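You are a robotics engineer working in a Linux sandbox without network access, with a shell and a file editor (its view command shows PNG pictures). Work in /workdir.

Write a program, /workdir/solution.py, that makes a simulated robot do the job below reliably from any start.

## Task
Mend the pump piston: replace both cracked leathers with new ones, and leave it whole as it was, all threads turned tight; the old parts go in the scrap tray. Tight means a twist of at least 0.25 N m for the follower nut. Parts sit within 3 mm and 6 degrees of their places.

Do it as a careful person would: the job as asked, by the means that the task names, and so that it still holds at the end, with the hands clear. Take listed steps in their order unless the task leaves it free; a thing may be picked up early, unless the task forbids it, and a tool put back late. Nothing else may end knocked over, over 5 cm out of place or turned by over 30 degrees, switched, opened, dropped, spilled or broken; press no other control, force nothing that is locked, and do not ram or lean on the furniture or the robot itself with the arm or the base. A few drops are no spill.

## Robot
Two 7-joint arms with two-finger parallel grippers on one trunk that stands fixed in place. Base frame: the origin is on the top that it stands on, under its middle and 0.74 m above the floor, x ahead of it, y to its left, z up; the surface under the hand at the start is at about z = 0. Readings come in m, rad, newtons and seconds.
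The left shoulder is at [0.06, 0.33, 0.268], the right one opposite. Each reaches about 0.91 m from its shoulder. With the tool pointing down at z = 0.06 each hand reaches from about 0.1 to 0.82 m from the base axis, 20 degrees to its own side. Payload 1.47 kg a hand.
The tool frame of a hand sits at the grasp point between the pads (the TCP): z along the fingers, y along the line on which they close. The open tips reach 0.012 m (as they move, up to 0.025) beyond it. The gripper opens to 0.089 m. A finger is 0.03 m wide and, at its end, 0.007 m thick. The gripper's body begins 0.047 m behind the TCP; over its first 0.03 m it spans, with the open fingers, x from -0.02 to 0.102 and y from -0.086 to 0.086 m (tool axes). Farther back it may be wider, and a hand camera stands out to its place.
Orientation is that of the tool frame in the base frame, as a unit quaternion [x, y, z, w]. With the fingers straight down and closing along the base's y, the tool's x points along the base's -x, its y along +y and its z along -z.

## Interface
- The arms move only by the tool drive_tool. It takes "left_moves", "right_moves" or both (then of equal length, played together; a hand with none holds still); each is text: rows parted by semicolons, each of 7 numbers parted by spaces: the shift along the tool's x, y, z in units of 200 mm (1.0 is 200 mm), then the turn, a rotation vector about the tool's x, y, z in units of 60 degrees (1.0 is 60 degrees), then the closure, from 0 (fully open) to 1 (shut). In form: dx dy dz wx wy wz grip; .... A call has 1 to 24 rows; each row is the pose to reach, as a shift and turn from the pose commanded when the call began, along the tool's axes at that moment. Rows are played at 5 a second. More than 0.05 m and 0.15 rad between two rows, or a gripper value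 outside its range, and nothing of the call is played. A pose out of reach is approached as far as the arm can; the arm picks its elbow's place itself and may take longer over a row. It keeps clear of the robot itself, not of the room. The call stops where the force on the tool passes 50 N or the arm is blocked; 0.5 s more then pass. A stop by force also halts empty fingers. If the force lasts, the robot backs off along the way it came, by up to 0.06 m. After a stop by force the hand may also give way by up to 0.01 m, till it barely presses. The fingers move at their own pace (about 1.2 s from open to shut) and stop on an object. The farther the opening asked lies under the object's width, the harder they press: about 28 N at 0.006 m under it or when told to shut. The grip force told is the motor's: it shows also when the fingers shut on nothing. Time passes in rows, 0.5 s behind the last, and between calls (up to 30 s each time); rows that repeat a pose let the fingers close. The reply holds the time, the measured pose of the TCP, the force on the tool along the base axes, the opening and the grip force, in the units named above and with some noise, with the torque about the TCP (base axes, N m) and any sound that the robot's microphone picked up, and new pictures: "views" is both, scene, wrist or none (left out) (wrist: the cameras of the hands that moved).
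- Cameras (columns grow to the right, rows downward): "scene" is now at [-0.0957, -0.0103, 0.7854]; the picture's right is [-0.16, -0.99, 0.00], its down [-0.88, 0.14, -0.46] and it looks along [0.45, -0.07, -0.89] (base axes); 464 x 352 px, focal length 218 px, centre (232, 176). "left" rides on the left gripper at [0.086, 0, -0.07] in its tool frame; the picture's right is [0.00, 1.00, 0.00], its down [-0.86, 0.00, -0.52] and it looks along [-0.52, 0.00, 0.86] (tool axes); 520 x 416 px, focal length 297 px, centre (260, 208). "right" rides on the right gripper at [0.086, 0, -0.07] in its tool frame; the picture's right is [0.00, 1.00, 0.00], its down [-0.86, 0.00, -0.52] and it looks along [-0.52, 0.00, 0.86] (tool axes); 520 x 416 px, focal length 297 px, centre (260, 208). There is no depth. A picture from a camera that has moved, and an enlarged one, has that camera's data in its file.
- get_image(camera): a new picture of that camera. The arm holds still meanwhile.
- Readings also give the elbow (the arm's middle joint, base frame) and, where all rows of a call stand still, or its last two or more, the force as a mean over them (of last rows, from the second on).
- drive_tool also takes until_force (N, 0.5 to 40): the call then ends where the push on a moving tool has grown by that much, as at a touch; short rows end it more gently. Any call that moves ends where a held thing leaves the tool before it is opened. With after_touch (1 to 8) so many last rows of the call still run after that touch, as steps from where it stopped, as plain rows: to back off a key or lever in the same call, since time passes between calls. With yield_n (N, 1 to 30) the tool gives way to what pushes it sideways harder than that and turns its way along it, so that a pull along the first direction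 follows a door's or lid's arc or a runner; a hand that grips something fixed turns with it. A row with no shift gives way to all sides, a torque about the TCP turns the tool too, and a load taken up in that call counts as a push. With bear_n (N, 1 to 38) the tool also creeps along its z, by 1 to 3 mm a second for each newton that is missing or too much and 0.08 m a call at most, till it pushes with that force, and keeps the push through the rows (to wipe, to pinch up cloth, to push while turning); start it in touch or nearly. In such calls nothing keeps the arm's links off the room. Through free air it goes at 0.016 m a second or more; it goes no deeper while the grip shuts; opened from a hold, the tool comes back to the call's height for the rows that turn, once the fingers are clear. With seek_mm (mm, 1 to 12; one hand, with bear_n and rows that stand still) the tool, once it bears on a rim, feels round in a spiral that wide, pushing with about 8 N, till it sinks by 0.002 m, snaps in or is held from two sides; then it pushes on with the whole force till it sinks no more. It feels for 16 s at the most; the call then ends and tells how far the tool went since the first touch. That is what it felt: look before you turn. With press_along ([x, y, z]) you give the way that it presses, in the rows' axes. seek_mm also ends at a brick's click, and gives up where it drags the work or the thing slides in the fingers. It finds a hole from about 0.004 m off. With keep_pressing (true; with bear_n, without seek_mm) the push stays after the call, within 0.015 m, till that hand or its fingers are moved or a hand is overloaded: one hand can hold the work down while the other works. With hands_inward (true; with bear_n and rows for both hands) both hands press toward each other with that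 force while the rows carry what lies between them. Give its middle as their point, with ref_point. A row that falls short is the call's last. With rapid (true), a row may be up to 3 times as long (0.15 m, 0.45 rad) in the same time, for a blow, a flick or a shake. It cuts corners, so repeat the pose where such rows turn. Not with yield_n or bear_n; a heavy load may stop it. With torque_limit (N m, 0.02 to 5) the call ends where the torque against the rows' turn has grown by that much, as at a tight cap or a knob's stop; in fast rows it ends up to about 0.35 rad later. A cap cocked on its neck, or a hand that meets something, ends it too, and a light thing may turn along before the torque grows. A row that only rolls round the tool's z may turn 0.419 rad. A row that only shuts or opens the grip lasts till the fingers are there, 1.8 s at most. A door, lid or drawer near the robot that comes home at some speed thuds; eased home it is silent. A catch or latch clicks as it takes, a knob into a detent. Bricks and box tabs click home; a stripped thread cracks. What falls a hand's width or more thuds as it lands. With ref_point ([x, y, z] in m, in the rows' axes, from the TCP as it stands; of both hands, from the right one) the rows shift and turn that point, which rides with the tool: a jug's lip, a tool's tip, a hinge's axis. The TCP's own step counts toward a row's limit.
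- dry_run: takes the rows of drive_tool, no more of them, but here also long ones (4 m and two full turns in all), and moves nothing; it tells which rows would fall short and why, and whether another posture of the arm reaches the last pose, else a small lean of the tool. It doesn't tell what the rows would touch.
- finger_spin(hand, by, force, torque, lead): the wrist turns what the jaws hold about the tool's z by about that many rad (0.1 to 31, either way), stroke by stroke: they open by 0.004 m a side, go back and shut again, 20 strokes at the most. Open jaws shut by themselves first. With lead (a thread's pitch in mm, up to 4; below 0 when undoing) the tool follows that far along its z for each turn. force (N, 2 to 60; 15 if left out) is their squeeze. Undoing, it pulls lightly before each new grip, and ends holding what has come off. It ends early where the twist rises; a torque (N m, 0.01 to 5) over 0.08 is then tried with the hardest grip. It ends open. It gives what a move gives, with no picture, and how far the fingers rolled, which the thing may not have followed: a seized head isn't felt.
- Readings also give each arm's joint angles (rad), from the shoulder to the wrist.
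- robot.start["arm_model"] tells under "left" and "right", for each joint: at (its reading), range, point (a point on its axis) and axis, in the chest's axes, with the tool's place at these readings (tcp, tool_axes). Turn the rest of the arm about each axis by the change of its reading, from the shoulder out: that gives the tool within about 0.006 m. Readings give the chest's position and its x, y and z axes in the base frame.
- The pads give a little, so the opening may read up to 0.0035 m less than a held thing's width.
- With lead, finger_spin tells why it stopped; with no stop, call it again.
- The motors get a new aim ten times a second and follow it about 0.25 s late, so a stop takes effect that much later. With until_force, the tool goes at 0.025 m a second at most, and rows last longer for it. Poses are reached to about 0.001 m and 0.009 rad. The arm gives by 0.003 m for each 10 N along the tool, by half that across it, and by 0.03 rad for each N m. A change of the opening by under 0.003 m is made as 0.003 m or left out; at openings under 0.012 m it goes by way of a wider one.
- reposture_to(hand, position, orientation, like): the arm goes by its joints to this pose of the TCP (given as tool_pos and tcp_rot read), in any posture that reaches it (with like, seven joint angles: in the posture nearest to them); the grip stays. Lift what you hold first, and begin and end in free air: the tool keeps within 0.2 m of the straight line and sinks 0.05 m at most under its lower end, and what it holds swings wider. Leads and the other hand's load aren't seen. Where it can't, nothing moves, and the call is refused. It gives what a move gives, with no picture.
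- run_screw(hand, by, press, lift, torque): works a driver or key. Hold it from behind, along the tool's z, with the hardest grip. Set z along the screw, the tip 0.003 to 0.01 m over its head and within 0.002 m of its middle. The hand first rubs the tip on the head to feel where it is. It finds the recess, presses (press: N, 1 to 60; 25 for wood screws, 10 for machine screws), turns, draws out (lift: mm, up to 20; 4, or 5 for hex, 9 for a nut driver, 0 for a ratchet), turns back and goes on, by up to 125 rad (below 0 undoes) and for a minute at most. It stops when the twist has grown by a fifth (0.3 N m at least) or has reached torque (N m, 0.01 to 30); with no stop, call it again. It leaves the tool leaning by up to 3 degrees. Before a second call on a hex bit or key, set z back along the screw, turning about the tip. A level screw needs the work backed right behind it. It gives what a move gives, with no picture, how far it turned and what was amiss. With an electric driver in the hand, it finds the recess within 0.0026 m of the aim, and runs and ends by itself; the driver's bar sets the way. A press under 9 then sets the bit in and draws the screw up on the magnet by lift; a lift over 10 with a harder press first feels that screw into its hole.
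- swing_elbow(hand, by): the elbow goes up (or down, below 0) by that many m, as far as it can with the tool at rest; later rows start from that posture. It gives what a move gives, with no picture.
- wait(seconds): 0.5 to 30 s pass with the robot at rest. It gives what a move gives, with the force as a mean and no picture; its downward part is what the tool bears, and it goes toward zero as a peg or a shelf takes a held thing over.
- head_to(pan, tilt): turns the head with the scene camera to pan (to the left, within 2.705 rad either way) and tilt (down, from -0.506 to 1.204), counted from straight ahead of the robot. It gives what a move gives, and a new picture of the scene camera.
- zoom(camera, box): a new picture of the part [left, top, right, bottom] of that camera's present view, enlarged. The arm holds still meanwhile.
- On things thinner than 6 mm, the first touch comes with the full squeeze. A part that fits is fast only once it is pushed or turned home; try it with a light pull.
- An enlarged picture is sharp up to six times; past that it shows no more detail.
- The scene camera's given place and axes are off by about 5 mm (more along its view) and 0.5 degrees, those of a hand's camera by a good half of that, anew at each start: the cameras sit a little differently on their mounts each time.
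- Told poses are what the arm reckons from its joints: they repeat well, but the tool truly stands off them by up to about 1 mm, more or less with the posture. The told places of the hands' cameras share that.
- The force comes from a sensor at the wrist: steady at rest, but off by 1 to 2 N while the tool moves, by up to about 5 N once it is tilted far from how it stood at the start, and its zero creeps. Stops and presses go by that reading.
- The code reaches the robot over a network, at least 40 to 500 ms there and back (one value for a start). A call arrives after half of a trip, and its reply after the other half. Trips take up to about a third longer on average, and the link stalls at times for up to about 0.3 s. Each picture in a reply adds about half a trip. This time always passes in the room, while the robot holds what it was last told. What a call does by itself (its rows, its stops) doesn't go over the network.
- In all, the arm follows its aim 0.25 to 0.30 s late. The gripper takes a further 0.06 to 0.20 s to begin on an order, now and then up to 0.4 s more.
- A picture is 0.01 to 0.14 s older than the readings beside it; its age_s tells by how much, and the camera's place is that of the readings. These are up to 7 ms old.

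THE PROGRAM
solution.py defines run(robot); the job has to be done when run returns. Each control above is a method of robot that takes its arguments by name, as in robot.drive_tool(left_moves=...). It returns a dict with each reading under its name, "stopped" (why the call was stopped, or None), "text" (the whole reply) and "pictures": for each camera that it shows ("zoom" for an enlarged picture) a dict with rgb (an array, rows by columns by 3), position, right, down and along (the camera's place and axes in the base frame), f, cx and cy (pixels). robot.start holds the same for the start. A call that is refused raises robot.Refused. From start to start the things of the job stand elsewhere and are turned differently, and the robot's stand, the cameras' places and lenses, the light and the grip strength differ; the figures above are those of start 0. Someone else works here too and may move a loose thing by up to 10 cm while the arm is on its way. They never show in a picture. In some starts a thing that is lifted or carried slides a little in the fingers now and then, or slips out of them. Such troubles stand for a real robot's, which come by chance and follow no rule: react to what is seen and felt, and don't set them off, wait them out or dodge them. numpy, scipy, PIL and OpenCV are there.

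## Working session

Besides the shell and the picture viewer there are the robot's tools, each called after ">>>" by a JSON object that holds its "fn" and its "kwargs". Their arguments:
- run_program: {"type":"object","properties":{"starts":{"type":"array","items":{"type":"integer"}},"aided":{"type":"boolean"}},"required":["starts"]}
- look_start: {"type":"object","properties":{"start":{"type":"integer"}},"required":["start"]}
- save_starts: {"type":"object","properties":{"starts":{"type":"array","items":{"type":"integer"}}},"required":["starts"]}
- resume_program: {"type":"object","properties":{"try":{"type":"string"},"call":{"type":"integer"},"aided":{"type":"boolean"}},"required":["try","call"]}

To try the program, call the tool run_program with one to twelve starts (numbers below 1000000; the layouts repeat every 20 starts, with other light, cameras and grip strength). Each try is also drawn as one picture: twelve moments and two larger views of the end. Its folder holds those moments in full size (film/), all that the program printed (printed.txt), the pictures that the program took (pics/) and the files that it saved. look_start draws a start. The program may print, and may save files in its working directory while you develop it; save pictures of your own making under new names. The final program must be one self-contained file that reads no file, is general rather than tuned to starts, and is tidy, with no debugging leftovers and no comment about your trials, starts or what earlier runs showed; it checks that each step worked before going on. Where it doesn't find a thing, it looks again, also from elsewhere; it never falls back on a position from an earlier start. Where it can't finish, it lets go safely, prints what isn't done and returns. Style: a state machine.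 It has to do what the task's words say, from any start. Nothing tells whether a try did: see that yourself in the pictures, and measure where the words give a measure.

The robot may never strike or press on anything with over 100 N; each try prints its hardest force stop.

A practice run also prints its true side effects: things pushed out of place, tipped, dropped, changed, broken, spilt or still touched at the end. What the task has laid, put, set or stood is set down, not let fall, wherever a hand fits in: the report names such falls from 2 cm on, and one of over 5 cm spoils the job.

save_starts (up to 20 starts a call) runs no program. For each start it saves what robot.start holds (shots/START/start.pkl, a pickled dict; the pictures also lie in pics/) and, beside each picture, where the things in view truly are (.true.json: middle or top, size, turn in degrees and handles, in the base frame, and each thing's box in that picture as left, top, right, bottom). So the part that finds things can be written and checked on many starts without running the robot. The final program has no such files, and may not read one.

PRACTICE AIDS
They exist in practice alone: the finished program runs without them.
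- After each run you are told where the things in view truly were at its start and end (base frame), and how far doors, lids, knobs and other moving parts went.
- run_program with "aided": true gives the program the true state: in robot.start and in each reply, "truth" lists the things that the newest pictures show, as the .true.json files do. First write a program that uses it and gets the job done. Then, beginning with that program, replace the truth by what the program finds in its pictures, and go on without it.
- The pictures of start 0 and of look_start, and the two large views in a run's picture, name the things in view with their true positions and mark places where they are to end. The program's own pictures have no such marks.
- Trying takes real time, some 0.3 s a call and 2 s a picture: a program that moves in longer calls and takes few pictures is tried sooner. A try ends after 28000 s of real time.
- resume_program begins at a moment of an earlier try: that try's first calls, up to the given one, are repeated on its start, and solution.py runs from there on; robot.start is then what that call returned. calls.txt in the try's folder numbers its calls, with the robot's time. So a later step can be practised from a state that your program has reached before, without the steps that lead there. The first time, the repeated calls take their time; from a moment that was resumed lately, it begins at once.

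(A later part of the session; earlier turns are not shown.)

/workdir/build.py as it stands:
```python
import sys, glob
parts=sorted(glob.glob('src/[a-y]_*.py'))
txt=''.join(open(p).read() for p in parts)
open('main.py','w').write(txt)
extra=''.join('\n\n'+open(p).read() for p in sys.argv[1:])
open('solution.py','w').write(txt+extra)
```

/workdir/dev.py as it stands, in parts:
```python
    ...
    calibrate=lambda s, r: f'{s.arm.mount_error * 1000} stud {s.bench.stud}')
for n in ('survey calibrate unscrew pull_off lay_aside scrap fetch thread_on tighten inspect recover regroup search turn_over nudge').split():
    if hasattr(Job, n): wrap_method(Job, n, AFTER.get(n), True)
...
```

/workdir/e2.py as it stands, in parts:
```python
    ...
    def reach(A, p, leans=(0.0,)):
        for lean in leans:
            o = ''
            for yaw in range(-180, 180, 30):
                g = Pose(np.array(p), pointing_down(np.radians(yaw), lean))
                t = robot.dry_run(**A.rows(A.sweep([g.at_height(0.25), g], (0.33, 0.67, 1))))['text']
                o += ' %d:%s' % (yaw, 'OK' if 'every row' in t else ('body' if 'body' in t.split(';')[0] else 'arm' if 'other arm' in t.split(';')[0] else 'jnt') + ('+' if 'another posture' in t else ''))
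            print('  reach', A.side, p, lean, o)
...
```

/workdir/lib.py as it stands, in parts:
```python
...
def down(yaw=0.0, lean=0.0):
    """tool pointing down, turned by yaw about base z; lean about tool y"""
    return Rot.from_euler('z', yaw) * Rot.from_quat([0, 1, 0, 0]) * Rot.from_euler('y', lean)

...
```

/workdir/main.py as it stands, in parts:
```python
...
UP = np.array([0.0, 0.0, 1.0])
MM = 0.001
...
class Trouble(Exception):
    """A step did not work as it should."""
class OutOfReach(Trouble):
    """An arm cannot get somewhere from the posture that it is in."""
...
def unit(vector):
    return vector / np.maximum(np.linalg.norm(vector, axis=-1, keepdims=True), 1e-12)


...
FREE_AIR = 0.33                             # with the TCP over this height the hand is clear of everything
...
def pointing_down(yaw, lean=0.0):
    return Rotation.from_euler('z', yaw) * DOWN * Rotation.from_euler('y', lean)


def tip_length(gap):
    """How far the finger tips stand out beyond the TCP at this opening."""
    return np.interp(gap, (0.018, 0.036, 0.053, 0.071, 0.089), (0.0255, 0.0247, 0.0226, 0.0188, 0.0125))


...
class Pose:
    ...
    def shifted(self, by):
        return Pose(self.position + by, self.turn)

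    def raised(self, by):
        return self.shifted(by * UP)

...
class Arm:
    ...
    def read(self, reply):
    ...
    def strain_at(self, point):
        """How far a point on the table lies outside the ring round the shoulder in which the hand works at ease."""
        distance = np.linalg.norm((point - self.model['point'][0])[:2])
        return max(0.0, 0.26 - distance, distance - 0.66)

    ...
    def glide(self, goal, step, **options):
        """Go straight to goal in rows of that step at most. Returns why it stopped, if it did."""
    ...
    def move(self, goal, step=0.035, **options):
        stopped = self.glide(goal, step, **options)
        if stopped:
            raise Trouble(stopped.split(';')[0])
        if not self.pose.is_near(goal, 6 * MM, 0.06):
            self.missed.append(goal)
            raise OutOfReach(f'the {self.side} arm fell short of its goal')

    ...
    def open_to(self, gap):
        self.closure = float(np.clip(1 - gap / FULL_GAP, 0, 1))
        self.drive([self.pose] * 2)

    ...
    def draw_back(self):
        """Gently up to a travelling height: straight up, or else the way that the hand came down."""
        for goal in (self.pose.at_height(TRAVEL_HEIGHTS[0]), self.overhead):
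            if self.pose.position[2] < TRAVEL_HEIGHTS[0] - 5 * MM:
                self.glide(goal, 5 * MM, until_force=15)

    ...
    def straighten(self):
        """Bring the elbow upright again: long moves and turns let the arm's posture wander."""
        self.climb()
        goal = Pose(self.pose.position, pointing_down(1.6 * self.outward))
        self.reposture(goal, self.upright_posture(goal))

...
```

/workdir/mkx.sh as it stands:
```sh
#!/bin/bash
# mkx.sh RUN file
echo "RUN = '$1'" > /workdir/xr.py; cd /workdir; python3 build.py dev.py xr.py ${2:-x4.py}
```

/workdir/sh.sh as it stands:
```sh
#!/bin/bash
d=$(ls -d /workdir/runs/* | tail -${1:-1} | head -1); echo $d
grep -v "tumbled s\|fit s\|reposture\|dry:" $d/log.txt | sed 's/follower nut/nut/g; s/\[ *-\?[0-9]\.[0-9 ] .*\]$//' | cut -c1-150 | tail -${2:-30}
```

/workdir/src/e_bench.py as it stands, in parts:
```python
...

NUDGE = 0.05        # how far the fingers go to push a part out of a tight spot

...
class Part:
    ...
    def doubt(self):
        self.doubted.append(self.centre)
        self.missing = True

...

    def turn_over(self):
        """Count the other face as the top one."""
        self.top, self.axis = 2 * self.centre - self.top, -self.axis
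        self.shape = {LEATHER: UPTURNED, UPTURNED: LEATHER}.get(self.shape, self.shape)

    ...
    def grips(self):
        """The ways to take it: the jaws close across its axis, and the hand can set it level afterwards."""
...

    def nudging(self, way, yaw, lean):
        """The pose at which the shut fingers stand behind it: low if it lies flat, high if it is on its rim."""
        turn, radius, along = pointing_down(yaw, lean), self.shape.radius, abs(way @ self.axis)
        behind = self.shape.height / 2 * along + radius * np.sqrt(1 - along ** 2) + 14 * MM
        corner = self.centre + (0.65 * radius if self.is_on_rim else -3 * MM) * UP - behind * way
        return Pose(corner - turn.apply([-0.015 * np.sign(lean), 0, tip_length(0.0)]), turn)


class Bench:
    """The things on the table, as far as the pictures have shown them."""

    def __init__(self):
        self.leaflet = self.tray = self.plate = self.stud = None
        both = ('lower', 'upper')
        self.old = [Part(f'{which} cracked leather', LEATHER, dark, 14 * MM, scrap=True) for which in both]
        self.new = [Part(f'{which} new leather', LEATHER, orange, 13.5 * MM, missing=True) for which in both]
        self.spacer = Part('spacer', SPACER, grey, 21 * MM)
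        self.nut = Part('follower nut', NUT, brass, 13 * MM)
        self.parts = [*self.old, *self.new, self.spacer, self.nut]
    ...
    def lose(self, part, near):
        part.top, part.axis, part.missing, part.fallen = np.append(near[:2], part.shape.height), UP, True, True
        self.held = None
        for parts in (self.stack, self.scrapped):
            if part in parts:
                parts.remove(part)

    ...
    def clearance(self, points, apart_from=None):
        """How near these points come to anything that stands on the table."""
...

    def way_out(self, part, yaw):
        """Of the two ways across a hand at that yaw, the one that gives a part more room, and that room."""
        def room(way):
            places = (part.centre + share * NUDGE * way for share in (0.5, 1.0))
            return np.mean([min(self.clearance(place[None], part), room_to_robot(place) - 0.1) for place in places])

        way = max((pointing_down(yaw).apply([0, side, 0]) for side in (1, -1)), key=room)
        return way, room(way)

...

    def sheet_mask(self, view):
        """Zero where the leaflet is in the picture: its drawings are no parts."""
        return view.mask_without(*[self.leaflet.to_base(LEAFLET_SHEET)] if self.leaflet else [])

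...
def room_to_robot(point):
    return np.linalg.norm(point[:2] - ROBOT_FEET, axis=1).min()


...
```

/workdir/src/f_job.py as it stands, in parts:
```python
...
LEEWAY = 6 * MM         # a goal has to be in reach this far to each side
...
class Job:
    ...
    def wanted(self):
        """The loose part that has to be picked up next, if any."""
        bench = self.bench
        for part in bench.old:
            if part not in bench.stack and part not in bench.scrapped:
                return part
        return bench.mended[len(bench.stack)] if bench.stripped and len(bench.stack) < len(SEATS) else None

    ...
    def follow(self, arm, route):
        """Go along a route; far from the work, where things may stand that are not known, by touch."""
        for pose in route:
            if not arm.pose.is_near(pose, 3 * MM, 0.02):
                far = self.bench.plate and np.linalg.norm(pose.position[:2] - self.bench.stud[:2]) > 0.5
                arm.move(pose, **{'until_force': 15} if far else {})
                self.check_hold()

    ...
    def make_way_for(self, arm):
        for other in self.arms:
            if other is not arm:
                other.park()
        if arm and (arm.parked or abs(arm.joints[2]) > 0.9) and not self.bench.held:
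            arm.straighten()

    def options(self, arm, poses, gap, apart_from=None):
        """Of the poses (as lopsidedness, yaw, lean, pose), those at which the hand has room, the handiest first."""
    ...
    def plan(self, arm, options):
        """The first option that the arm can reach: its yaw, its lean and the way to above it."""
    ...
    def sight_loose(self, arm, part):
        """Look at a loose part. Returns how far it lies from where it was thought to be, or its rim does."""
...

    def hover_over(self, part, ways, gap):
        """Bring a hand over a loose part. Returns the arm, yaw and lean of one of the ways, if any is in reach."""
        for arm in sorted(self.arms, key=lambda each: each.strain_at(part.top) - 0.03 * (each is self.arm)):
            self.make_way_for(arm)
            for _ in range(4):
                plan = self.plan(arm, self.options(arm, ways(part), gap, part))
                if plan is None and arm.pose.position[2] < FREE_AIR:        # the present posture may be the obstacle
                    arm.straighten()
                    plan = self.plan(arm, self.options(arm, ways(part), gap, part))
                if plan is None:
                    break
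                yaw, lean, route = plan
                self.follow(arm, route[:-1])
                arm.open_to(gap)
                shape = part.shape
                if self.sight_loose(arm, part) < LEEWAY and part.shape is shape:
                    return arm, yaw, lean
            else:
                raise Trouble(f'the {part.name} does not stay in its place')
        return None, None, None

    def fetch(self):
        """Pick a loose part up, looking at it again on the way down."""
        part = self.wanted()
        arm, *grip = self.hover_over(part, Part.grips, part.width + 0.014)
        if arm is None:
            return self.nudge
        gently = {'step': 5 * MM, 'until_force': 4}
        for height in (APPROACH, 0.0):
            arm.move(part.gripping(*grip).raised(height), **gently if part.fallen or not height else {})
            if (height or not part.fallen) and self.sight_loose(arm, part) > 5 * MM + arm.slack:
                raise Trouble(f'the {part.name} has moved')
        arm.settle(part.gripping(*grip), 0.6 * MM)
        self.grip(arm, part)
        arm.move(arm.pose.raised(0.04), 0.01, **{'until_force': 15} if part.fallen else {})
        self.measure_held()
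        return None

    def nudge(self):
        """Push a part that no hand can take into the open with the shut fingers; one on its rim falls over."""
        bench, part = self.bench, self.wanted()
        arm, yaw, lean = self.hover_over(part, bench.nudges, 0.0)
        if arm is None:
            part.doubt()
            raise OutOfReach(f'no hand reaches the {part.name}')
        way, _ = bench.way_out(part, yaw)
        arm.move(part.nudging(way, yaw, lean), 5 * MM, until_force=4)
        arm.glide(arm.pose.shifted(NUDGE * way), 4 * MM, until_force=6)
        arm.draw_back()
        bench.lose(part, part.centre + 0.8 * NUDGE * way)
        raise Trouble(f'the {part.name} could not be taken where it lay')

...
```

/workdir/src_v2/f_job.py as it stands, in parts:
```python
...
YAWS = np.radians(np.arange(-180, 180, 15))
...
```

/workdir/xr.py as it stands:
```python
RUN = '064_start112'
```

>>> {"fn": "resume_program", "kwargs": {"try": "064_start112", "call": 57, "aided": true}}

```text
start 112: the program ran to its end; ended at 371 s after 387 calls; force stops 0; side effects: none; picture: runs/074_start112/film.png
truly, at the start (base frame, m): spacer ring middle [0.23, -0.06, 0.117], turned -90.0 degrees; new leather middle [0.341, -0.115, 0.008], turned -136.0 degrees; new leather middle [0.186, 0.091, 0.008], turned -129.0 degrees; follower nut middle [0.23, -0.06, 0.143], turned -90.0 degrees; cracked leather middle [0.23, -0.06, 0.096], turned -90.0 degrees; cracked leather middle [0.23, -0.06, 0.127], turned -90.0 degrees; scrap tray top [0.24, -0.31, 0.004], turned -93.0 degrees; leaflet middle [0.531, -0.015, 0.133], turned -92.0 degrees; scrap tray middle [0.24, -0.31, 0.014], turned -93.0 degrees
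truly, at the end (base frame, m): new leather middle [0.341, -0.115, 0.008], turned -136.0 degrees; new leather middle [0.186, 0.091, 0.008], turned -129.0 degrees; follower nut middle [0.118, -0.263, 0.008], turned -132.0 degrees; cracked leather middle [0.23, -0.06, 0.096], turned -90.0 degrees; cracked leather middle [0.23, -0.06, 0.127], turned -90.0 degrees; scrap tray top [0.24, -0.31, 0.004], turned -93.0 degrees
```

```bash
cd /workdir && grep -v "dry:" $(ls -d runs/* | tail -1)/log.txt | grep -v "plan None" | cut -c14-130 | head -70
```

```text
 STATE recover follower nut [ 1.5 -0.7 -0.4  2.6 -0.3  1.2 -0.3] [ 1.1 -0.7 -0.3  1.5 -0.3  2.3 -1.5]
    reposture right [ 1.1 -0.7 -0.3  1.5 -0.3  2.3 -1.5]
 72 63
 -4.11 -45 0.5 [0.7071 0.7071 0.    ] 0.024 [ 0.0927 -0.2893  0.0346] False False False
 -4.11 -45 -0.5 [0.7071 0.7071 0.    ] 0.024 [ 0.0941 -0.2907  0.0346] False False False
 -3.93 -30 0.5 [0.5   0.866 0.   ] 0.024 [ 0.0998 -0.2951  0.0346] False False False
 -3.93 -30 -0.5 [0.5   0.866 0.   ] 0.024 [ 0.1014 -0.296   0.0346] False False False
 -3.66 135 0.5 [0.7071 0.7071 0.    ] 0.024 [ 0.0941 -0.2907  0.0346] False False False
 -3.63 150 0.5 [0.5   0.866 0.   ] 0.024 [ 0.1014 -0.296   0.0346] False False False
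 -3.51 -60 0.5 [0.866 0.5   0.   ] 0.021 [ 0.0874 -0.282   0.0346] False False False
0 -3.51 -60 -0.5 [0.866 0.5   0.   ] 0.021 [ 0.0883 -0.2836  0.0346] False False False
0 -3.40 -15 0.5 [0.2588 0.9659 0.    ] 0.022 [ 0.1081 -0.2988  0.0346] False False False
0 -3.40 -15 -0.5 [0.2588 0.9659 0.    ] 0.022 [ 0.1099 -0.2993  0.0346] False False False
0 -3.36 135 0.8 [0.7071 0.7071 0.    ] 0.024 [ 0.0878 -0.2845  0.0335] False False False
0 -3.33 150 0.8 [0.5   0.866 0.   ] 0.024 [ 0.0938 -0.2916  0.0335] False False False
0 -3.26 165 0.5 [0.2588 0.9659 0.    ] 0.022 [ 0.1099 -0.2993  0.0346] False False False
0 -3.26 165 -0.5 [0.2588 0.9659 0.    ] 0.022 [ 0.1081 -0.2988  0.0346] False False False
0 -3.21 -60 0.8 [0.866 0.5   0.   ] 0.021 [ 0.0918 -0.2896  0.0335] False False False
0 -2.96 165 0.8 [0.2588 0.9659 0.    ] 0.022 [ 0.1014 -0.297   0.0335] False False False
0 -2.93 -45 0.8 [0.7071 0.7071 0.    ] 0.024 [ 0.0989 -0.2956  0.0335] False False False
0 -2.90 120 0.5 [0.866 0.5   0.   ] 0.021 [ 0.0883 -0.2836  0.0346] False False False
0 -2.90 120 -0.5 [0.866 0.5   0.   ] 0.021 [ 0.0874 -0.282   0.0346] False False False
0 -2.60 120 0.8 [0.866 0.5   0.   ] 0.021 [ 0.0839 -0.276   0.0335] False False False
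0 -2.59 -75 0.5 [0.9659 0.2588 0.    ] 0.017 [ 0.0841 -0.2735  0.0346] False False False
0 -2.59 -75 -0.5 [0.9659 0.2588 0.    ] 0.017 [ 0.0846 -0.2753  0.0346] False False False
0 -2.59 -30 0.8 [0.5   0.866 0.   ] 0.024 [ 0.1074 -0.2995  0.0335] False False False
0 -2.58 150 -0.5 [0.5   0.866 0.   ] 0.024 [ 0.0998 -0.2951  0.0346] False False False
0 -2.56 -180 0.5 [-0.  1.  0.] 0.018 [ 0.1189 -0.3002  0.0346] False False False
0 -2.56 -180 -0.5 [-0.  1.  0.] 0.018 [ 0.1171 -0.3002  0.0346] False False False
0 -2.54 0 0.5 [0. 1. 0.] 0.018 [ 0.1171 -0.3002  0.0346] False False False
0 -2.54 0 -0.5 [0. 1. 0.] 0.018 [ 0.1189 -0.3002  0.0346] False False False
0 -2.40 135 -0.5 [0.7071 0.7071 0.    ] 0.024 [ 0.0927 -0.2893  0.0346] False False False
0 -2.36 -15 0.8 [0.2588 0.9659 0.    ] 0.022 [ 0.1166 -0.301   0.0335] False False False
0 -2.28 -75 0.8 [0.9659 0.2588 0.    ] 0.017 [ 0.0864 -0.282   0.0335] False False False
0 -2.26 -180 0.8 [-0.  1.  0.] 0.018 [ 0.1102 -0.3002  0.0335] False False False
0 -2.04 105 0.5 [0.9659 0.2588 0.    ] 0.017 [ 0.0846 -0.2753  0.0346] False False False
0 -2.04 105 -0.5 [0.9659 0.2588 0.    ] 0.017 [ 0.0841 -0.2735  0.0346] False False False
0 -1.74 105 0.8 [0.9659 0.2588 0.    ] 0.017 [ 0.0824 -0.2668  0.0335] False False False
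0 -1.57 -90 -0.5 [1. 0. 0.] 0.014 [ 0.0832 -0.2663  0.0346] False False False
0 -1.57 -90 0.5 [1. 0. 0.] 0.014 [ 0.0832 -0.2645  0.0346] False False False
0 -1.38 90 0.5 [ 1. -0.  0.] 0.014 [ 0.0832 -0.2663  0.0346] False False False
0 -1.38 90 -0.5 [ 1. -0.  0.] 0.014 [ 0.0832 -0.2645  0.0346] False False False
0 -1.37 0 0.8 [0. 1. 0.] 0.018 [ 0.1258 -0.3002  0.0335] False False False
0 -1.36 15 0.5 [-0.2588  0.9659  0.    ] 0.012 [ 0.1261 -0.2993  0.0346] False False False
0 -1.36 15 -0.5 [-0.2588  0.9659  0.    ] 0.012 [ 0.1279 -0.2988  0.0346] False False False
0 -1.27 -90 0.8 [1. 0. 0.] 0.014 [ 0.0832 -0.2732  0.0335] False False False
0 -1.26 -165 0.5 [-0.2588  0.9659  0.    ] 0.012 [ 0.1279 -0.2988  0.0346] False False False
0 -1.25 -165 -0.5 [-0.2588  0.9659  0.    ] 0.012 [ 0.1261 -0.2993  0.0346] False False False
0 -1.08 90 0.8 [ 1. -0.  0.] 0.014 [ 0.0832 -0.2576  0.0335] False False False
0 -0.93 -165 0.8 [-0.2588  0.9659  0.    ] 0.012 [ 0.1194 -0.301   0.0335] False False False
0 -0.51 75 0.5 [ 0.9659 -0.2588  0.    ] 0.009 [ 0.0841 -0.2573  0.0346] False False False
0 -0.51 75 -0.5 [ 0.9659 -0.2588  0.    ] 0.009 [ 0.0846 -0.2555  0.0346] False False False
0 -0.21 75 0.8 [ 0.9659 -0.2588  0.    ] 0.009 [ 0.0864 -0.2488  0.0335] False False False
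0 -0.01 15 0.8 [-0.2588  0.9659  0.    ] 0.012 [ 0.1346 -0.297   0.0335] False False False
0 0.10 30 0.5 [-0.5    0.866  0.   ] 0.005 [ 0.1346 -0.296   0.0346] False False False
0 0.10 30 -0.5 [-0.5    0.866  0.   ] 0.005 [ 0.1362 -0.2951  0.0346] False False False
0 0.54 -150 0.5 [-0.5    0.866  0.   ] 0.005 [ 0.1362 -0.2951  0.0346] False False False
0 0.87 -150 0.8 [-0.5    0.866  0.   ] 0.005 [ 0.1286 -0.2995  0.0335] False False False
0 0.90 60 0.5 [ 0.866 -0.5    0.   ] 0.002 [ 0.0874 -0.2488  0.0346] False False False
0 0.90 60 -0.5 [ 0.866 -0.5    0.   ] 0.002 [ 0.0883 -0.2472  0.0346] False False False
0 1.20 60 0.8 [ 0.866 -0.5    0.   ] 0.002 [ 0.0918 -0.2412  0.0335] False False False
0 1.45 30 0.8 [-0.5    0.866  0.   ] 0.005 [ 0.1422 -0.2916  0.0335] False False False
0 1.78 -150 -0.5 [-0.5    0.866  0.   ] 0.005 [ 0.1346 -0.296   0.0346] False False False
0 1.80 45 0.5 [-0.7071  0.7071  0.    ] -0.003 [ 0.1419 -0.2907  0.0346] False False False
0 1.80 45 -0.5 [-0.7071  0.7071  0.    ] -0.003 [ 0.1433 -0.2893  0.0346] False False False
0 3.16 45 0.8 [-0.7071  0.7071  0.    ] -0.003 [ 0.1482 -0.2845  0.0335] False False False
```

```bash
cd /workdir && ./mkx.sh 064_start113
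```

```text
(no output)
```

>>> {"fn": "resume_program", "kwargs": {"try": "064_start113", "call": 133, "aided": true}}

```text
start 113: the program ran to its end; ended at 579 s after 122 calls; force stops 0; side effects: piston nut is still touched; piston nut was dropped, not set down; picture: runs/075_start113/film.png
truly, at the start (base frame, m): new leather middle [0.194, 0.067, 0.008], turned 133.0 degrees; new leather middle [0.323, 0.074, 0.008], turned 3.0 degrees; follower nut middle [0.23, -0.06, 0.143], turned -90.0 degrees; cracked leather middle [0.23, -0.06, 0.096], turned -90.0 degrees; cracked leather middle [0.23, -0.06, 0.127], turned -90.0 degrees; scrap tray top [0.24, -0.31, 0.004], turned -93.0 degrees; leaflet middle [0.544, -0.174, 0.133], turned -78.0 degrees; scrap tray middle [0.24, -0.31, 0.014], turned -93.0 degrees
truly, at the end (base frame, m): new leather middle [0.192, 0.244, 0.008], turned 124.0 degrees; new leather middle [0.323, 0.074, 0.008], turned 3.0 degrees; follower nut middle [0.364, -0.076, 0.048], turned 42.0 degrees; cracked leather middle [0.23, -0.06, 0.127], turned -90.0 degrees; scrap tray top [0.239, -0.319, 0.004], turned -95.0 degrees; leaflet middle [0.544, -0.174, 0.133], turned -78.0 degrees; scrap tray middle [0.239, -0.319, 0.014], turned -95.0 degrees
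nudge: the follower nut could not be taken where it lay
nudge: the follower nut could not be taken where it lay
nudge: the follower nut could not be taken where it lay
```

```bash
cd /workdir && ./sh.sh 1 30; ./mkx.sh 064_start109
```

```text
/workdir/runs/075_start113
 421.0 #90 p8 STATE fetch nut 
 421.0 #90 p8    plan None
 433.1 #95 p8    plan None
 433.1 #95 p8 STATE nudge nut 
 440.7 #101 p8    plan right yaw -30 lean -0.5 via [[0.25, -0.32, 0.549], [0.367, -0.028, 0.22], [0.367, -0.028, 0.134]]
 447.5 #105 p10    find_tumbled True at [ 0.3497 -0.0558  0.021 ] [ 0.335  -0.0414  0.0206] axis [-0.53 -0.84  0.07] 
 447.5 #106 p10    plan right yaw 0 lean 0.5 via [[0.368, -0.028, 0.22], [0.334, -0.009, 0.22], [0.334, -0.009, 0.134]]
 455.2 #110 p12    find_tumbled True at [ 0.335  -0.0414  0.0206] [ 0.3499 -0.0553  0.0208] axis [0.91 0.42 0.  ] 
 455.2 #111 p12    plan right yaw -30 lean -0.5 via [[0.335, -0.01, 0.22], [0.367, -0.028, 0.22], [0.367, -0.028, 0.134]]
 462.8 #115 p14    find_tumbled True at [ 0.3499 -0.0553  0.0208] [ 0.3491 -0.0554  0.0208] axis [-0.91 -0.41  0.  ] 
 484.7 #120 p14   TROUBLE the nut could not be taken where it lay ['nudge']
 484.7 #120 p14 STATE recover nut 
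 486.9 #121 p14 STATE search nut 
 495.6 #127 p16    find_tumbled True at [ 0.3447 -0.0884  0.014 ] [ 0.343  -0.0874  0.0211] axis [-0.89 -0.45  0.03] 
 495.6 #127 p16 STATE fetch nut 
 495.6 #127 p16    plan None
 507.1 #132 p16    plan None
 507.1 #132 p16 STATE nudge nut 
 514.5 #138 p16    plan right yaw -30 lean 0.5 via [[0.25, -0.319, 0.55], [0.326, -0.115, 0.22], [0.326, -0.115, 0.134]]
 521.0 #142 p18    find_tumbled True at [ 0.343  -0.0874  0.0211] [ 0.343  -0.087   0.0208] axis [-0.89 -0.45  0.  ] 
 542.8 #147 p18   TROUBLE the nut could not be taken where it lay ['nudge']
 542.8 #147 p18 STATE recover nut 
 544.7 #148 p18 STATE search nut 
 552.0 #154 p20    find_tumbled True at [ 0.3646 -0.0775  0.014 ] [ 0.3653 -0.0776  0.008 ] axis [0. 0. 1.] 
 552.0 #154 p20 STATE fetch nut 
 552.0 #155 p20    plan right yaw -45 lean 0.0 via [[0.363, -0.052, 0.36], [0.365, -0.078, 0.22], [0.365, -0.078, 0.097]]
 559.7 #159 p22    find_tumbled True at [ 0.3653 -0.0776  0.008 ] [ 0.3644 -0.077   0.008 ] axis [0. 0. 1.] 
 568.7 #163 p24    find_tumbled True at [ 0.3644 -0.077   0.008 ] [ 0.3644 -0.077   0.008 ] axis [0. 0. 1.] 
 579.0 #167 p25    measure_held [-0.092   0.7771 11.0848] tilt -0.3 base [ 0.3649 -0.0768  0.056 ] gap 0.042 F 
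 579.0 #167 p25 END
```

>>> {"fn": "resume_program", "kwargs": {"try": "064_start109", "call": 91, "aided": true}}

```text
start 109: the program ran to its end; ended at 1106 s after 1421 calls; force stops 0; side effects: none; picture: runs/076_start109/film.png
truly, at the start (base frame, m): new leather middle [0.317, 0.104, 0.008], turned -11.0 degrees; new leather middle [0.218, 0.19, 0.008], turned -93.0 degrees; follower nut middle [0.23, -0.06, 0.143], turned -90.0 degrees; cracked leather middle [0.23, -0.06, 0.096], turned -90.0 degrees; cracked leather middle [0.23, -0.06, 0.127], turned -90.0 degrees; scrap tray top [0.24, -0.31, 0.004], turned -93.0 degrees; leaflet middle [0.556, -0.083, 0.133], turned -84.0 degrees; scrap tray middle [0.24, -0.31, 0.014], turned -93.0 degrees
truly, at the end (base frame, m): spacer ring middle [0.23, -0.06, 0.118], turned -90.0 degrees; new leather middle [0.317, 0.104, 0.008], turned -11.0 degrees; new leather middle [0.218, 0.19, 0.008], turned -93.0 degrees; follower nut middle [0.145, -0.292, 0.008], turned -17.0 degrees; cracked leather middle [0.23, -0.06, 0.096], turned -90.0 degrees; cracked leather middle [0.23, -0.06, 0.127], turned -90.0 degrees; scrap tray top [0.24, -0.31, 0.004], turned -93.0 degrees
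nudge: no hand reaches the follower nut
nudge: no hand reaches the follower nut
search: the follower nut is not found
search: the follower nut is not found
search: the follower nut is not found
search: the follower nut is not found
```

```bash
cd /workdir && ./sh.sh 1 30; ./mkx.sh 064_start100
```

```text
/workdir/runs/076_start109
 435.4 #484 p4 STATE recover nut 
 471.2 #487 p4 STATE search nut 
 475.2 #492 p6    find_tumbled True at [ 0.1436 -0.2944  0.014 ] [ 0.1455 -0.2909  0.0282] axis [0. 0. 1.] 
 475.2 #492 p6 STATE fetch nut 
 487.4 #649 p6    plan None
 541.5 #780 p6    plan None
 541.5 #780 p6 STATE nudge nut 
 587.3 #914 p6    plan left yaw 45 lean 0.8 via [[0.251, 0.32, 0.55], [0.126, -0.261, 0.22], [0.126, -0.261, 0.124]]
 634.4 #918 p8    find_tumbled True at [ 0.1455 -0.2909  0.0282] [ 0.1523 -0.2775  0.0406] axis [ 0.66 -0.74  0.06] 
 634.4 #990 p8    plan None
 665.9 #1059 p8    plan None
 696.5 #1073 p8    plan right yaw -165 lean -0.5 via [[0.25, -0.32, 0.55], [0.159, -0.307, 0.22], [0.159, -0.307, 0.154]]
 706.1 #1077 p10    find_tumbled True at [ 0.1523 -0.2775  0.0406] [ 0.1477 -0.2919  0.0105] axis [-0.08 -0.09  0.99] 
 706.1 #1183 p10    plan None
 747.2 #1290 p10    plan None
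 747.2 #1290 p10   TROUBLE no hand reaches the nut ['nudge']
 747.2 #1290 p10 STATE regroup nut 
 747.2 #1290 p10 STATE recover nut 
 783.0 #1293 p10 STATE search nut 
 869.3 #1336 p22   TROUBLE the nut is not found ['search']
 869.3 #1336 p22 STATE recover nut 
 871.1 #1337 p22 STATE search nut 
 964.2 #1382 p34   TROUBLE the nut is not found ['search']
 964.2 #1382 p34 STATE recover nut 
 966.0 #1383 p34 STATE search nut 
1010.2 #1419 p45   TROUBLE the nut is not found ['search']
1010.2 #1419 p45 STATE recover nut 
1012.0 #1420 p45 STATE search nut 
1105.0 #1465 p57   TROUBLE the nut is not found ['search']
1105.0 #1465 p57 END
```

>>> {"fn": "resume_program", "kwargs": {"try": "064_start100", "call": 58, "aided": true}}

```text
start 100: the program ran to its end; ended at 320 s after 75 calls; force stops 0; side effects: piston nut is still touched; picture: runs/077_start100/film.png
truly, at the start (base frame, m): spacer ring middle [0.276, -0.092, 0.117], turned -45.0 degrees; new leather middle [0.211, 0.091, 0.008], turned -125.0 degrees; new leather middle [0.143, 0.022, 0.008], turned 151.0 degrees; follower nut middle [0.276, -0.092, 0.143], turned -45.0 degrees; cracked leather middle [0.276, -0.092, 0.096], turned -45.0 degrees; cracked leather middle [0.276, -0.092, 0.127], turned -45.0 degrees; scrap tray top [0.46, -0.262, 0.004], turned -48.0 degrees; leaflet middle [0.501, 0.016, 0.133], turned -47.0 degrees; scrap tray middle [0.46, -0.262, 0.014], turned -48.0 degrees
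truly, at the end (base frame, m): new leather middle [0.211, 0.091, 0.008], turned -125.0 degrees; new leather middle [0.143, 0.022, 0.008], turned 151.0 degrees; follower nut middle [0.147, -0.07, 0.049], turned -136.0 degrees; leaflet middle [0.501, 0.016, 0.133], turned -47.0 degrees; scrap tray middle [0.46, -0.262, 0.014], turned -48.0 degrees
nudge: the follower nut could not be taken where it lay
```

```bash
cd /workdir && ./sh.sh 1 30
```

```text
/workdir/runs/077_start100
 208.9 #47 p0 STATE recover nut 
 223.5 #49 p0 STATE search nut 
 228.1 #56 p1    sight_on_piston False [ 0.2203 -0.0707  0.016 ]
 228.1 #57 p2    find_tumbled False at [ 0.2755 -0.0919  0.147 ] 
 236.2 #63 p4    find_tumbled True at [ 0.1192 -0.0468  0.014 ] [ 0.1225 -0.0467  0.0208] axis [-0.9   0.44  0.01] 
 236.2 #63 p4 STATE fetch nut 
 236.2 #71 p4    plan None
 247.8 #84 p4    plan None
 247.8 #84 p4 STATE nudge nut 
 255.7 #90 p4    plan right yaw -150 lean 0.5 via [[0.25, -0.32, 0.55], [0.107, -0.018, 0.22], [0.107, -0.018, 0.134]]
 262.0 #94 p6    find_tumbled True at [ 0.1225 -0.0467  0.0208] [ 0.1245 -0.0486  0.0209] axis [-0.9   0.44  0.01] 
 285.0 #99 p6   TROUBLE the nut could not be taken where it lay ['nudge']
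 285.0 #99 p6 STATE recover nut 
 286.8 #100 p6 STATE search nut 
 293.6 #106 p8    find_tumbled True at [ 0.1447 -0.0676  0.014 ] [ 0.1449 -0.0674  0.008 ] axis [0. 0. 1.] 
 293.6 #106 p8 STATE fetch nut 
 293.6 #107 p8    plan right yaw -135 lean 0.0 via [[0.18, -0.084, 0.359], [0.145, -0.067, 0.22], [0.145, -0.067, 0.097]]
 300.8 #111 p10    find_tumbled True at [ 0.1449 -0.0674  0.008 ] [ 0.1472 -0.0678  0.008 ] axis [0. 0. 1.] 
 309.1 #115 p12    find_tumbled True at [ 0.1472 -0.0678  0.008 ] [ 0.1475 -0.0685  0.008 ] axis [0. 0. 1.] 
 319.6 #120 p13    measure_held [-0.4561  0.6608 10.5348] tilt -0.0 base [ 0.1481 -0.0697  0.0568] gap 0.0422 F 
 319.6 #120 p13 END
```

```bash
cd /workdir && python3 - <<'E'
t = open('src/e_bench.py').read()
a, b = t.index("    def nudging(self"), t.index("\n\nclass Bench:")
t = t[:a] + '''    def hooking(self, way, yaw, lean):
        """The pose at which the lower corner of the shut fingers is in its hole, or behind it if it is on its rim."""
        turn, corner = pointing_down(yaw, lean), self.top - 6 * MM * UP
        if self.is_on_rim:
            behind = self.shape.height / 2 + self.shape.radius * abs(self.axis[2]) + 10 * MM
            corner = self.centre + 0.75 * self.shape.radius * UP - behind * way
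        return Pose(corner - turn.apply([-0.015 * np.sign(lean), 0, tip_length(0.0)]), turn)

    def hooks(self, way):
        """The ways to get hold of it so as to draw it that way, best with the hand leaning ahead."""
        for lean, yaw in itertools.product((0.5, -0.5, 0.8, -0.8), YAWS):
            pose = self.hooking(way, yaw, lean)
            ahead = -unit(pose.turn.apply(UP) * [1, 1, 0]) @ way
            if ahead > -0.3:
                yield 0.2 * (abs(lean) - ahead), yaw, lean, pose
''' + t[b:]
a, b = t.index("    def way_out(self, part, yaw):"), t.index("    def sheet_mask")
t = t[:a] + '''    def way_out(self, part):
        """The way in which a part can be drawn to where it has most room; one on its rim goes along its axis."""
        ways = np.stack([np.cos(YAWS), np.sin(YAWS), 0 * YAWS], -1)
        if part.is_on_rim:
            ways = unit(np.outer((1, -1), part.axis) * [1, 1, 0])

        def room(way):
            places = (part.centre + share * DRAG * way for share in (0.5, 1.0))
            return sum(min(self.clearance(place[None], part), room_to_robot(place) - 0.1) for place in places)

        return max(ways, key=room)

''' + t[b:]
t = t.replace("NUDGE = 0.05        # how far the fingers go to push a part out of a tight spot", "DRAG = 0.04         # how far a part is drawn out of a tight spot at a time")
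open('src/e_bench.py', 'w').write(t)
t = open('src/f_job.py').read()
a, b = t.index("    def nudge(self):"), t.index("    def turn_over(self):")
t = t[:a] + '''    def drag(self):
        """Draw a part that no hand can take into the open with the shut fingers; one on its rim falls over."""
        bench, part = self.bench, self.wanted()

        def ends(arm):
            way = bench.way_out(part)
            starts = self.options(arm, part.hooks(way), 0.0, part)
            return self.options(arm, ((*rest, pose.shifted(DRAG * way)) for *rest, pose in starts), 0.0, part)

        arm, yaw, lean = self.hover_over(part, ends, 0.0)
        if arm is None:
            part.doubt()
            raise OutOfReach(f'no hand reaches the {part.name}')
        way = bench.way_out(part)
        over = part.hooking(way, yaw, lean).raised(0.02)
        arm.move(over.shifted(DRAG * way), 5 * MM, until_force=4)
        arm.glide(over, 5 * MM, until_force=4)
        arm.glide(arm.pose.raised(-0.026), 2 * MM, until_force=2)
        arm.glide(arm.pose.shifted(DRAG * way), 4 * MM, until_force=10)
        arm.draw_back()
        bench.lose(part, part.centre + DRAG * way)
        raise Trouble(f'the {part.name} could not be taken where it lay')

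''' + t[b:]
t = t.replace("return self.nudge", "return self.drag")
t = t.replace("def hover_over(self, part, ways, gap):", "def hover_over(self, part, options_for, gap):")
t = t.replace('"""Bring a hand over a loose part. Returns the arm, yaw and lean of one of the ways, if any is in reach."""', '"""Bring a hand over a loose part. Returns the arm, yaw and lean of an option in reach, if there is one."""')
t = t.replace("self.plan(arm, self.options(arm, ways(part), gap, part))", "self.plan(arm, options_for(arm))")
t = t.replace("""        part = self.wanted()
        arm, *grip = self.hover_over(part, Part.grips, part.width + 0.014)""", """        part = self.wanted()
        gap = part.width + 0.014
        arm, *grip = self.hover_over(part, lambda arm: self.options(arm, part.grips(), gap, part), gap)""")
open('src/f_job.py', 'w').write(t)
E
sed -i 's/turn_over nudge/turn_over drag/' dev.py
./mkx.sh 064_start112
```

```text
(no output)
```

>>> {"fn": "resume_program", "kwargs": {"try": "064_start112", "call": 57, "aided": true}}

```text
start 112: the program ran to its end; ended at 1265 s after 2230 calls; force stops 0; side effects: none; picture: runs/078_start112/film.png
truly, at the start (base frame, m): spacer ring middle [0.23, -0.06, 0.117], turned -90.0 degrees; new leather middle [0.341, -0.115, 0.008], turned -136.0 degrees; new leather middle [0.186, 0.091, 0.008], turned -129.0 degrees; follower nut middle [0.23, -0.06, 0.143], turned -90.0 degrees; cracked leather middle [0.23, -0.06, 0.096], turned -90.0 degrees; cracked leather middle [0.23, -0.06, 0.127], turned -90.0 degrees; scrap tray top [0.24, -0.31, 0.004], turned -93.0 degrees; leaflet middle [0.531, -0.015, 0.133], turned -92.0 degrees; scrap tray middle [0.24, -0.31, 0.014], turned -93.0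 degrees
truly, at the end (base frame, m): new leather middle [0.341, -0.115, 0.008], turned -136.0 degrees; new leather middle [0.186, 0.091, 0.008], turned -129.0 degrees; follower nut middle [0.121, -0.263, 0.008], turned -132.0 degrees; cracked leather middle [0.23, -0.06, 0.096], turned -90.0 degrees; cracked leather middle [0.23, -0.06, 0.127], turned -90.0 degrees; scrap tray top [0.24, -0.31, 0.004], turned -93.0 degrees; scrap tray middle [0.24, -0.31, 0.014], turned -93.0 degrees; leaflet middle [0.531, -0.015, 0.133], turned -92.0 degrees
drag: the follower nut could not be taken where it lay
drag: the follower nut could not be taken where it lay
drag: the follower nut could not be taken where it lay
drag: the follower nut could not be taken where it lay
```

```bash
cd /workdir && ./sh.sh 1 30; ./mkx.sh 064_start109
```

```text
/workdir/runs/078_start112
 520.4 #888 p8    plan None
 617.2 #1145 p8    plan None
 617.2 #1145 p8 STATE drag nut 
 710.2 #1151 p8    plan left yaw -135 lean -0.5 via [[0.251, 0.32, 0.55], [0.146, -0.237, 0.22], [0.146, -0.237, 0.11]]
 719.0 #1156 p10    find_tumbled True at [ 0.1183 -0.2648  0.008 ] [ 0.1172 -0.2664  0.008 ] axis [0. 0. 1.] 
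 734.6 #1160 p10     drive_tool stopped in row 9 (left hand): TOUCH
 746.5 #1163 p10   TROUBLE the nut could not be taken where it lay ['drag']
 746.5 #1163 p10 STATE recover nut 
 748.8 #1164 p10 STATE search nut 
 767.9 #1175 p12    find_tumbled True at [ 0.1191 -0.2644  0.014 ] [ 0.1189 -0.265   0.008 ] axis [0. 0. 1.] 
 767.9 #1175 p12 STATE fetch nut 
 780.2 #1444 p12    plan None
 877.0 #1701 p12    plan None
 877.0 #1701 p12 STATE drag nut 
 969.4 #1707 p12    plan left yaw -135 lean -0.5 via [[0.25, 0.319, 0.55], [0.147, -0.237, 0.22], [0.147, -0.237, 0.11]]
 978.3 #1712 p14    find_tumbled True at [ 0.1189 -0.265   0.008 ] [ 0.1176 -0.267   0.008 ] axis [0. 0. 1.] 
 993.9 #1716 p14     drive_tool stopped in row 10 (left hand): TOUCH
1005.9 #1719 p14   TROUBLE the nut could not be taken where it lay ['drag']
1005.9 #1719 p14 STATE recover nut 
1007.9 #1720 p14 STATE search nut 
1027.0 #1731 p16    find_tumbled True at [ 0.1198 -0.2641  0.014 ] [ 0.1192 -0.265   0.008 ] axis [0. 0. 1.] 
1027.0 #1731 p16 STATE fetch nut 
1039.0 #2000 p16    plan None
1135.5 #2257 p16    plan None
1135.5 #2257 p16 STATE drag nut 
1227.7 #2263 p16    plan left yaw -135 lean -0.5 via [[0.25, 0.32, 0.55], [0.147, -0.237, 0.22], [0.147, -0.237, 0.11]]
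1236.8 #2268 p18    find_tumbled True at [ 0.1192 -0.265   0.008 ] [ 0.1182 -0.2667  0.008 ] axis [0. 0. 1.] 
1252.6 #2272 p18     drive_tool stopped in row 10 (left hand): TOUCH
1264.6 #2275 p18   TROUBLE the nut could not be taken where it lay ['drag']
1264.6 #2275 p18 END
```

>>> {"fn": "resume_program", "kwargs": {"try": "064_start109", "call": 91, "aided": true}}

```text
start 109: the program ran to its end; ended at 861 s after 902 calls; force stops 0; side effects: none; picture: runs/079_start109/film.png
truly, at the start (base frame, m): new leather middle [0.317, 0.104, 0.008], turned -11.0 degrees; new leather middle [0.218, 0.19, 0.008], turned -93.0 degrees; follower nut middle [0.23, -0.06, 0.143], turned -90.0 degrees; cracked leather middle [0.23, -0.06, 0.096], turned -90.0 degrees; cracked leather middle [0.23, -0.06, 0.127], turned -90.0 degrees; scrap tray top [0.24, -0.31, 0.004], turned -93.0 degrees; leaflet middle [0.556, -0.083, 0.133], turned -84.0 degrees; scrap tray middle [0.24, -0.31, 0.014], turned -93.0 degrees
truly, at the end (base frame, m): follower nut middle [0.146, -0.293, 0.008], turned -17.0 degrees; scrap tray top [0.24, -0.31, 0.004], turned -93.0 degrees; scrap tray middle [0.24, -0.31, 0.014], turned -93.0 degrees; leaflet middle [0.556, -0.083, 0.133], turned -84.0 degrees
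drag: the follower nut could not be taken where it lay
drag: the follower nut could not be taken where it lay
drag: the follower nut could not be taken where it lay
drag: the follower nut could not be taken where it lay
```

```bash
cd /workdir && ./sh.sh 1 40
```

```text
/workdir/runs/079_start109
 389.7 #248 p4    plan left yaw -135 lean -0.5 via [[0.25, 0.32, 0.55], [0.154, -0.256, 0.22], [0.154, -0.256, 0.11]]
 398.9 #253 p6    find_tumbled True at [ 0.1441 -0.2935  0.008 ] [ 0.1464 -0.2913  0.008 ] axis [0. 0. 1.] 
 414.4 #257 p6     drive_tool stopped in row 10 (left hand): TOUCH
 426.4 #260 p6   TROUBLE the nut could not be taken where it lay ['drag']
 426.4 #260 p6 STATE recover nut 
 428.5 #261 p6 STATE search nut 
 447.4 #272 p8    find_tumbled True at [ 0.1439 -0.2944  0.014 ] [ 0.1448 -0.2907  0.022 ] axis [0. 0. 1.] 
 447.4 #272 p8 STATE fetch nut 
 459.7 #401 p8    plan None
 505.7 #508 p8    plan None
 505.7 #508 p8 STATE drag nut 
 544.5 #514 p8    plan left yaw -135 lean -0.5 via [[0.25, 0.319, 0.55], [0.155, -0.253, 0.22], [0.155, -0.253, 0.124]]
 553.4 #519 p10    find_tumbled True at [ 0.1448 -0.2907  0.022 ] [ 0.1462 -0.2914  0.0081] axis [0. 0. 1.] 
 553.4 #520 p10    plan left yaw -90 lean -0.5 via [[0.154, -0.253, 0.22], [0.157, -0.254, 0.22], [0.157, -0.254, 0.11]]
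 560.3 #524 p12    find_tumbled True at [ 0.1462 -0.2914  0.0081] [ 0.1446 -0.2911  0.008 ] axis [0. 0. 1.] 
 576.2 #528 p12     drive_tool stopped in row 10 (left hand): TOUCH
 588.1 #531 p12   TROUBLE the nut could not be taken where it lay ['drag']
 588.1 #531 p12 STATE recover nut 
 590.4 #532 p12 STATE search nut 
 610.4 #543 p14    find_tumbled True at [ 0.1443 -0.2935  0.014 ] [ 0.1439 -0.2937  0.008 ] axis [0. 0. 1.] 
 610.4 #543 p14 STATE fetch nut 
 622.6 #640 p14    plan None
 658.5 #721 p14    plan None
 658.5 #721 p14 STATE drag nut 
 689.0 #727 p14    plan left yaw -135 lean -0.5 via [[0.25, 0.32, 0.549], [0.154, -0.256, 0.22], [0.154, -0.256, 0.11]]
 697.7 #732 p16    find_tumbled True at [ 0.1439 -0.2937  0.008 ] [ 0.1463 -0.2916  0.0081] axis [0. 0. 1.] 
 713.4 #736 p16     drive_tool stopped in row 10 (left hand): TOUCH
 725.3 #739 p16   TROUBLE the nut could not be taken where it lay ['drag']
 725.3 #739 p16 STATE recover nut 
 727.3 #740 p16 STATE search nut 
 746.3 #751 p18    find_tumbled True at [ 0.1439 -0.2936  0.014 ] [ 0.144  -0.2939  0.008 ] axis [0. 0. 1.] 
 746.3 #751 p18 STATE fetch nut 
 758.4 #848 p18    plan None
 794.5 #929 p18    plan None
 794.5 #929 p18 STATE drag nut 
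 825.2 #935 p18    plan left yaw -135 lean -0.5 via [[0.251, 0.32, 0.55], [0.154, -0.256, 0.22], [0.154, -0.256, 0.11]]
 833.9 #940 p20    find_tumbled True at [ 0.144  -0.2939  0.008 ] [ 0.1464 -0.2918  0.0081] axis [-0.  0.  1.] 
 849.4 #944 p20     drive_tool stopped in row 10 (left hand): TOUCH
 861.3 #947 p20   TROUBLE the nut could not be taken where it lay ['drag']
 861.3 #947 p20 END
```

```bash
cd /workdir && python3 - <<'E'
t = open('src/e_bench.py').read()
a, b = t.index("    def hooking(self"), t.index("\n\nclass Bench:")
t = t[:a] + '''    def pushing(self, way, yaw, lean):
        """The pose at which the lower corner of the shut fingers is behind its top, as it stands on its rim."""
        turn = pointing_down(yaw, lean)
        behind = self.shape.height / 2 + self.shape.radius * abs(self.axis[2]) + 14 * MM
        corner = self.centre + 0.65 * self.shape.radius * UP - behind * way
        return Pose(corner - turn.apply([-0.015 * np.sign(lean), 0, tip_length(0.0)]), turn)

    def pushes(self, way):
        """The ways to push it over in that direction, with the fingers not pointing ahead."""
        for lean, yaw in itertools.product((0.5, -0.5, 0.8), YAWS):
            if pointing_down(yaw, lean).apply(UP) @ way < 0.15:
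                yield 0.2 * abs(lean), yaw, lean, self.pushing(way, yaw, lean)
''' + t[b:]
a, b = t.index("    def way_out(self, part):"), t.index("    def sheet_mask")
t = t[:a] + '''    def way_to_fall(self, part):
        """The direction in which a part on its rim has more room to fall over."""
        def room(way):
            place = part.centre + 0.03 * way
            return min(self.clearance(place[None], part), room_to_robot(place) - 0.1)

        return max(unit(np.outer((1, -1), part.axis) * [1, 1, 0]), key=room)

''' + t[b:]
t = t.replace("\nDRAG = 0.04         # how far a part is drawn out of a tight spot at a time\n\n\n", "\n")
open('src/e_bench.py', 'w').write(t)
t = open('src/f_job.py').read()
a, b = t.index("    def drag(self):"), t.index("    def turn_over(self):")
t = t[:a] + '''    def topple(self):
        """Push a part over that stands on its rim where no hand can take it."""
        bench, part = self.bench, self.wanted()
        way = bench.way_to_fall(part)
        arm, yaw, lean = self.hover_over(part, lambda: part.pushes(way), 0.0)
        arm.move(part.pushing(way, yaw, lean), 5 * MM, until_force=4)
        arm.glide(arm.pose.shifted(0.04 * way), 4 * MM, until_force=6)
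        arm.draw_back()
        bench.lose(part, part.centre + 0.03 * way)
        raise Trouble(f'the {part.name} could not be taken as it stood')

''' + t[b:]
a, b = t.index("    def hover_over(self"), t.index("        gently = {")
t = t[:a] + '''    def hover_over(self, part, ways, gap):
        """Bring a hand over a loose part. Returns the arm, and the yaw and lean of one of the ways to get at it."""
        for arm in sorted(self.arms, key=lambda each: each.strain_at(part.top) - 0.03 * (each is self.arm)):
            self.make_way_for(arm)
            for _ in range(4):
                plan = self.plan(arm, self.options(arm, ways(), gap, part))
                if plan is None and arm.pose.position[2] < FREE_AIR:        # the present posture may be the obstacle
                    arm.straighten()
                    plan = self.plan(arm, self.options(arm, ways(), gap, part))
                if plan is None:
                    break
                yaw, lean, route = plan
                self.follow(arm, route[:-1])
                arm.open_to(gap)
                shape = part.shape
                if self.sight_loose(arm, part) < LEEWAY and part.shape is shape:
                    return arm, yaw, lean
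            else:
                raise Trouble(f'the {part.name} does not stay in its place')
        return None

    def fetch(self):
        """Pick a loose part up, looking at it again on the way down."""
        part = self.wanted()
        hover = self.hover_over(part, part.grips, part.width + 0.014)
        if hover is None:
            return self.topple
        arm, *grip = hover
''' + t[b:]
t = t.replace('''        way = bench.way_to_fall(part)
        arm, yaw, lean = self.hover_over(part, lambda: part.pushes(way), 0.0)
        arm.move(part.pushing(way, yaw, lean), 5 * MM, until_force=4)
''', '''        hover = part.is_on_rim and self.hover_over(part, lambda: part.pushes(bench.way_to_fall(part)), 0.0)
        if not hover:
            part.doubt()
            raise OutOfReach(f'no hand reaches the {part.name}')
        (arm, yaw, lean), way = hover, bench.way_to_fall(part)
        arm.move(part.pushing(way, yaw, lean), 5 * MM, until_force=4)
''')
t = t.replace('"""Push a part over that stands on its rim where no hand can take it."""', '"""A part that no hand can take is pushed over, if it stands on its rim."""')
open('src/f_job.py', 'w').write(t)
E
sed -i 's/turn_over drag/turn_over topple/' dev.py; head -8 src/e_bench.py; grep -n "def unit" -A3 src/*.py
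./mkx.sh 064_start113
```

```text
# ------------------------------------------------------------------ what is known of the table

@dataclass(eq=False)
class Part:
    name: str
    shape: Shape                # as it lies
src/b_vision.py:154:def unit(vector):
src/b_vision.py-155-    return vector / np.maximum(np.linalg.norm(vector, axis=-1, keepdims=True), 1e-12)
src/b_vision.py-156-
src/b_vision.py-157-
```

>>> {"fn": "resume_program", "kwargs": {"try": "064_start113", "call": 133, "aided": true}}

```text
start 113: the program ran to its end; ended at 445 s after 59 calls; force stops 0; side effects: piston nut is still touched; piston nut was dropped, not set down; picture: runs/080_start113/film.png
truly, at the start (base frame, m): new leather middle [0.194, 0.067, 0.008], turned 133.0 degrees; new leather middle [0.323, 0.074, 0.008], turned 3.0 degrees; follower nut middle [0.23, -0.06, 0.143], turned -90.0 degrees; cracked leather middle [0.23, -0.06, 0.096], turned -90.0 degrees; cracked leather middle [0.23, -0.06, 0.127], turned -90.0 degrees; scrap tray top [0.24, -0.31, 0.004], turned -93.0 degrees; leaflet middle [0.544, -0.174, 0.133], turned -78.0 degrees; scrap tray middle [0.24, -0.31, 0.014], turned -93.0 degrees
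truly, at the end (base frame, m): new leather middle [0.192, 0.244, 0.008], turned 124.0 degrees; new leather middle [0.323, 0.074, 0.008], turned 3.0 degrees; follower nut middle [0.335, -0.037, 0.048], turned 175.0 degrees; cracked leather middle [0.23, -0.06, 0.127], turned -90.0 degrees; scrap tray top [0.239, -0.319, 0.004], turned -95.0 degrees; leaflet middle [0.544, -0.174, 0.133], turned -78.0 degrees; scrap tray middle [0.239, -0.319, 0.014], turned -95.0 degrees
topple: the follower nut could not be taken as it stood
```

```bash
cd /workdir && ./sh.sh 1 22; ./mkx.sh 064_start105
```

```text
/workdir/runs/080_start113
 208.9 #47 p0 STATE recover nut 
 347.4 #49 p0 STATE search nut 
 352.8 #56 p1    sight_on_piston False [ 0.2665 -0.0563  0.016 ]
 352.8 #57 p2    find_tumbled False at [ 0.2305 -0.0607  0.147 ] 
 361.5 #63 p4    find_tumbled True at [ 0.3654 -0.0262  0.014 ] [ 0.3641 -0.0259  0.0208] axis [-0.98 -0.21  0.  ] 
 361.5 #63 p4 STATE fetch nut 
 361.5 #63 p4    plan None
 373.3 #68 p4    plan None
 373.3 #68 p4 STATE topple nut 
 381.1 #74 p4    plan right yaw -90 lean 0.5 via [[0.25, -0.32, 0.55], [0.386, -0.02, 0.22], [0.386, -0.02, 0.134]]
 387.8 #78 p6    find_tumbled True at [ 0.3641 -0.0259  0.0208] [ 0.3627 -0.0289  0.0218] axis [-0.98 -0.16  0.15] 
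 408.6 #83 p6   TROUBLE the nut could not be taken as it stood ['topple']
 408.6 #83 p6 STATE recover nut 
 410.8 #84 p6 STATE search nut 
 416.0 #90 p8    find_tumbled True at [ 0.3366 -0.0367  0.014 ] [ 0.3365 -0.0365  0.008 ] axis [0. 0. 1.] 
 416.0 #90 p8 STATE fetch nut 
 416.0 #91 p8    plan right yaw -135 lean 0.0 via [[0.333, -0.033, 0.36], [0.336, -0.036, 0.22], [0.336, -0.036, 0.097]]
 423.8 #95 p10    find_tumbled True at [ 0.3365 -0.0365  0.008 ] [ 0.3358 -0.0367  0.008 ] axis [0. 0. 1.] 
 432.9 #99 p12    find_tumbled True at [ 0.3358 -0.0367  0.008 ] [ 0.3356 -0.037   0.008 ] axis [0. 0. 1.] 
 444.4 #104 p13    measure_held [-0.5058  0.9267 10.8499] tilt -0.5 base [ 0.3353 -0.0384  0.056 ] gap 0.0412 F 
 444.4 #104 p13 END
```

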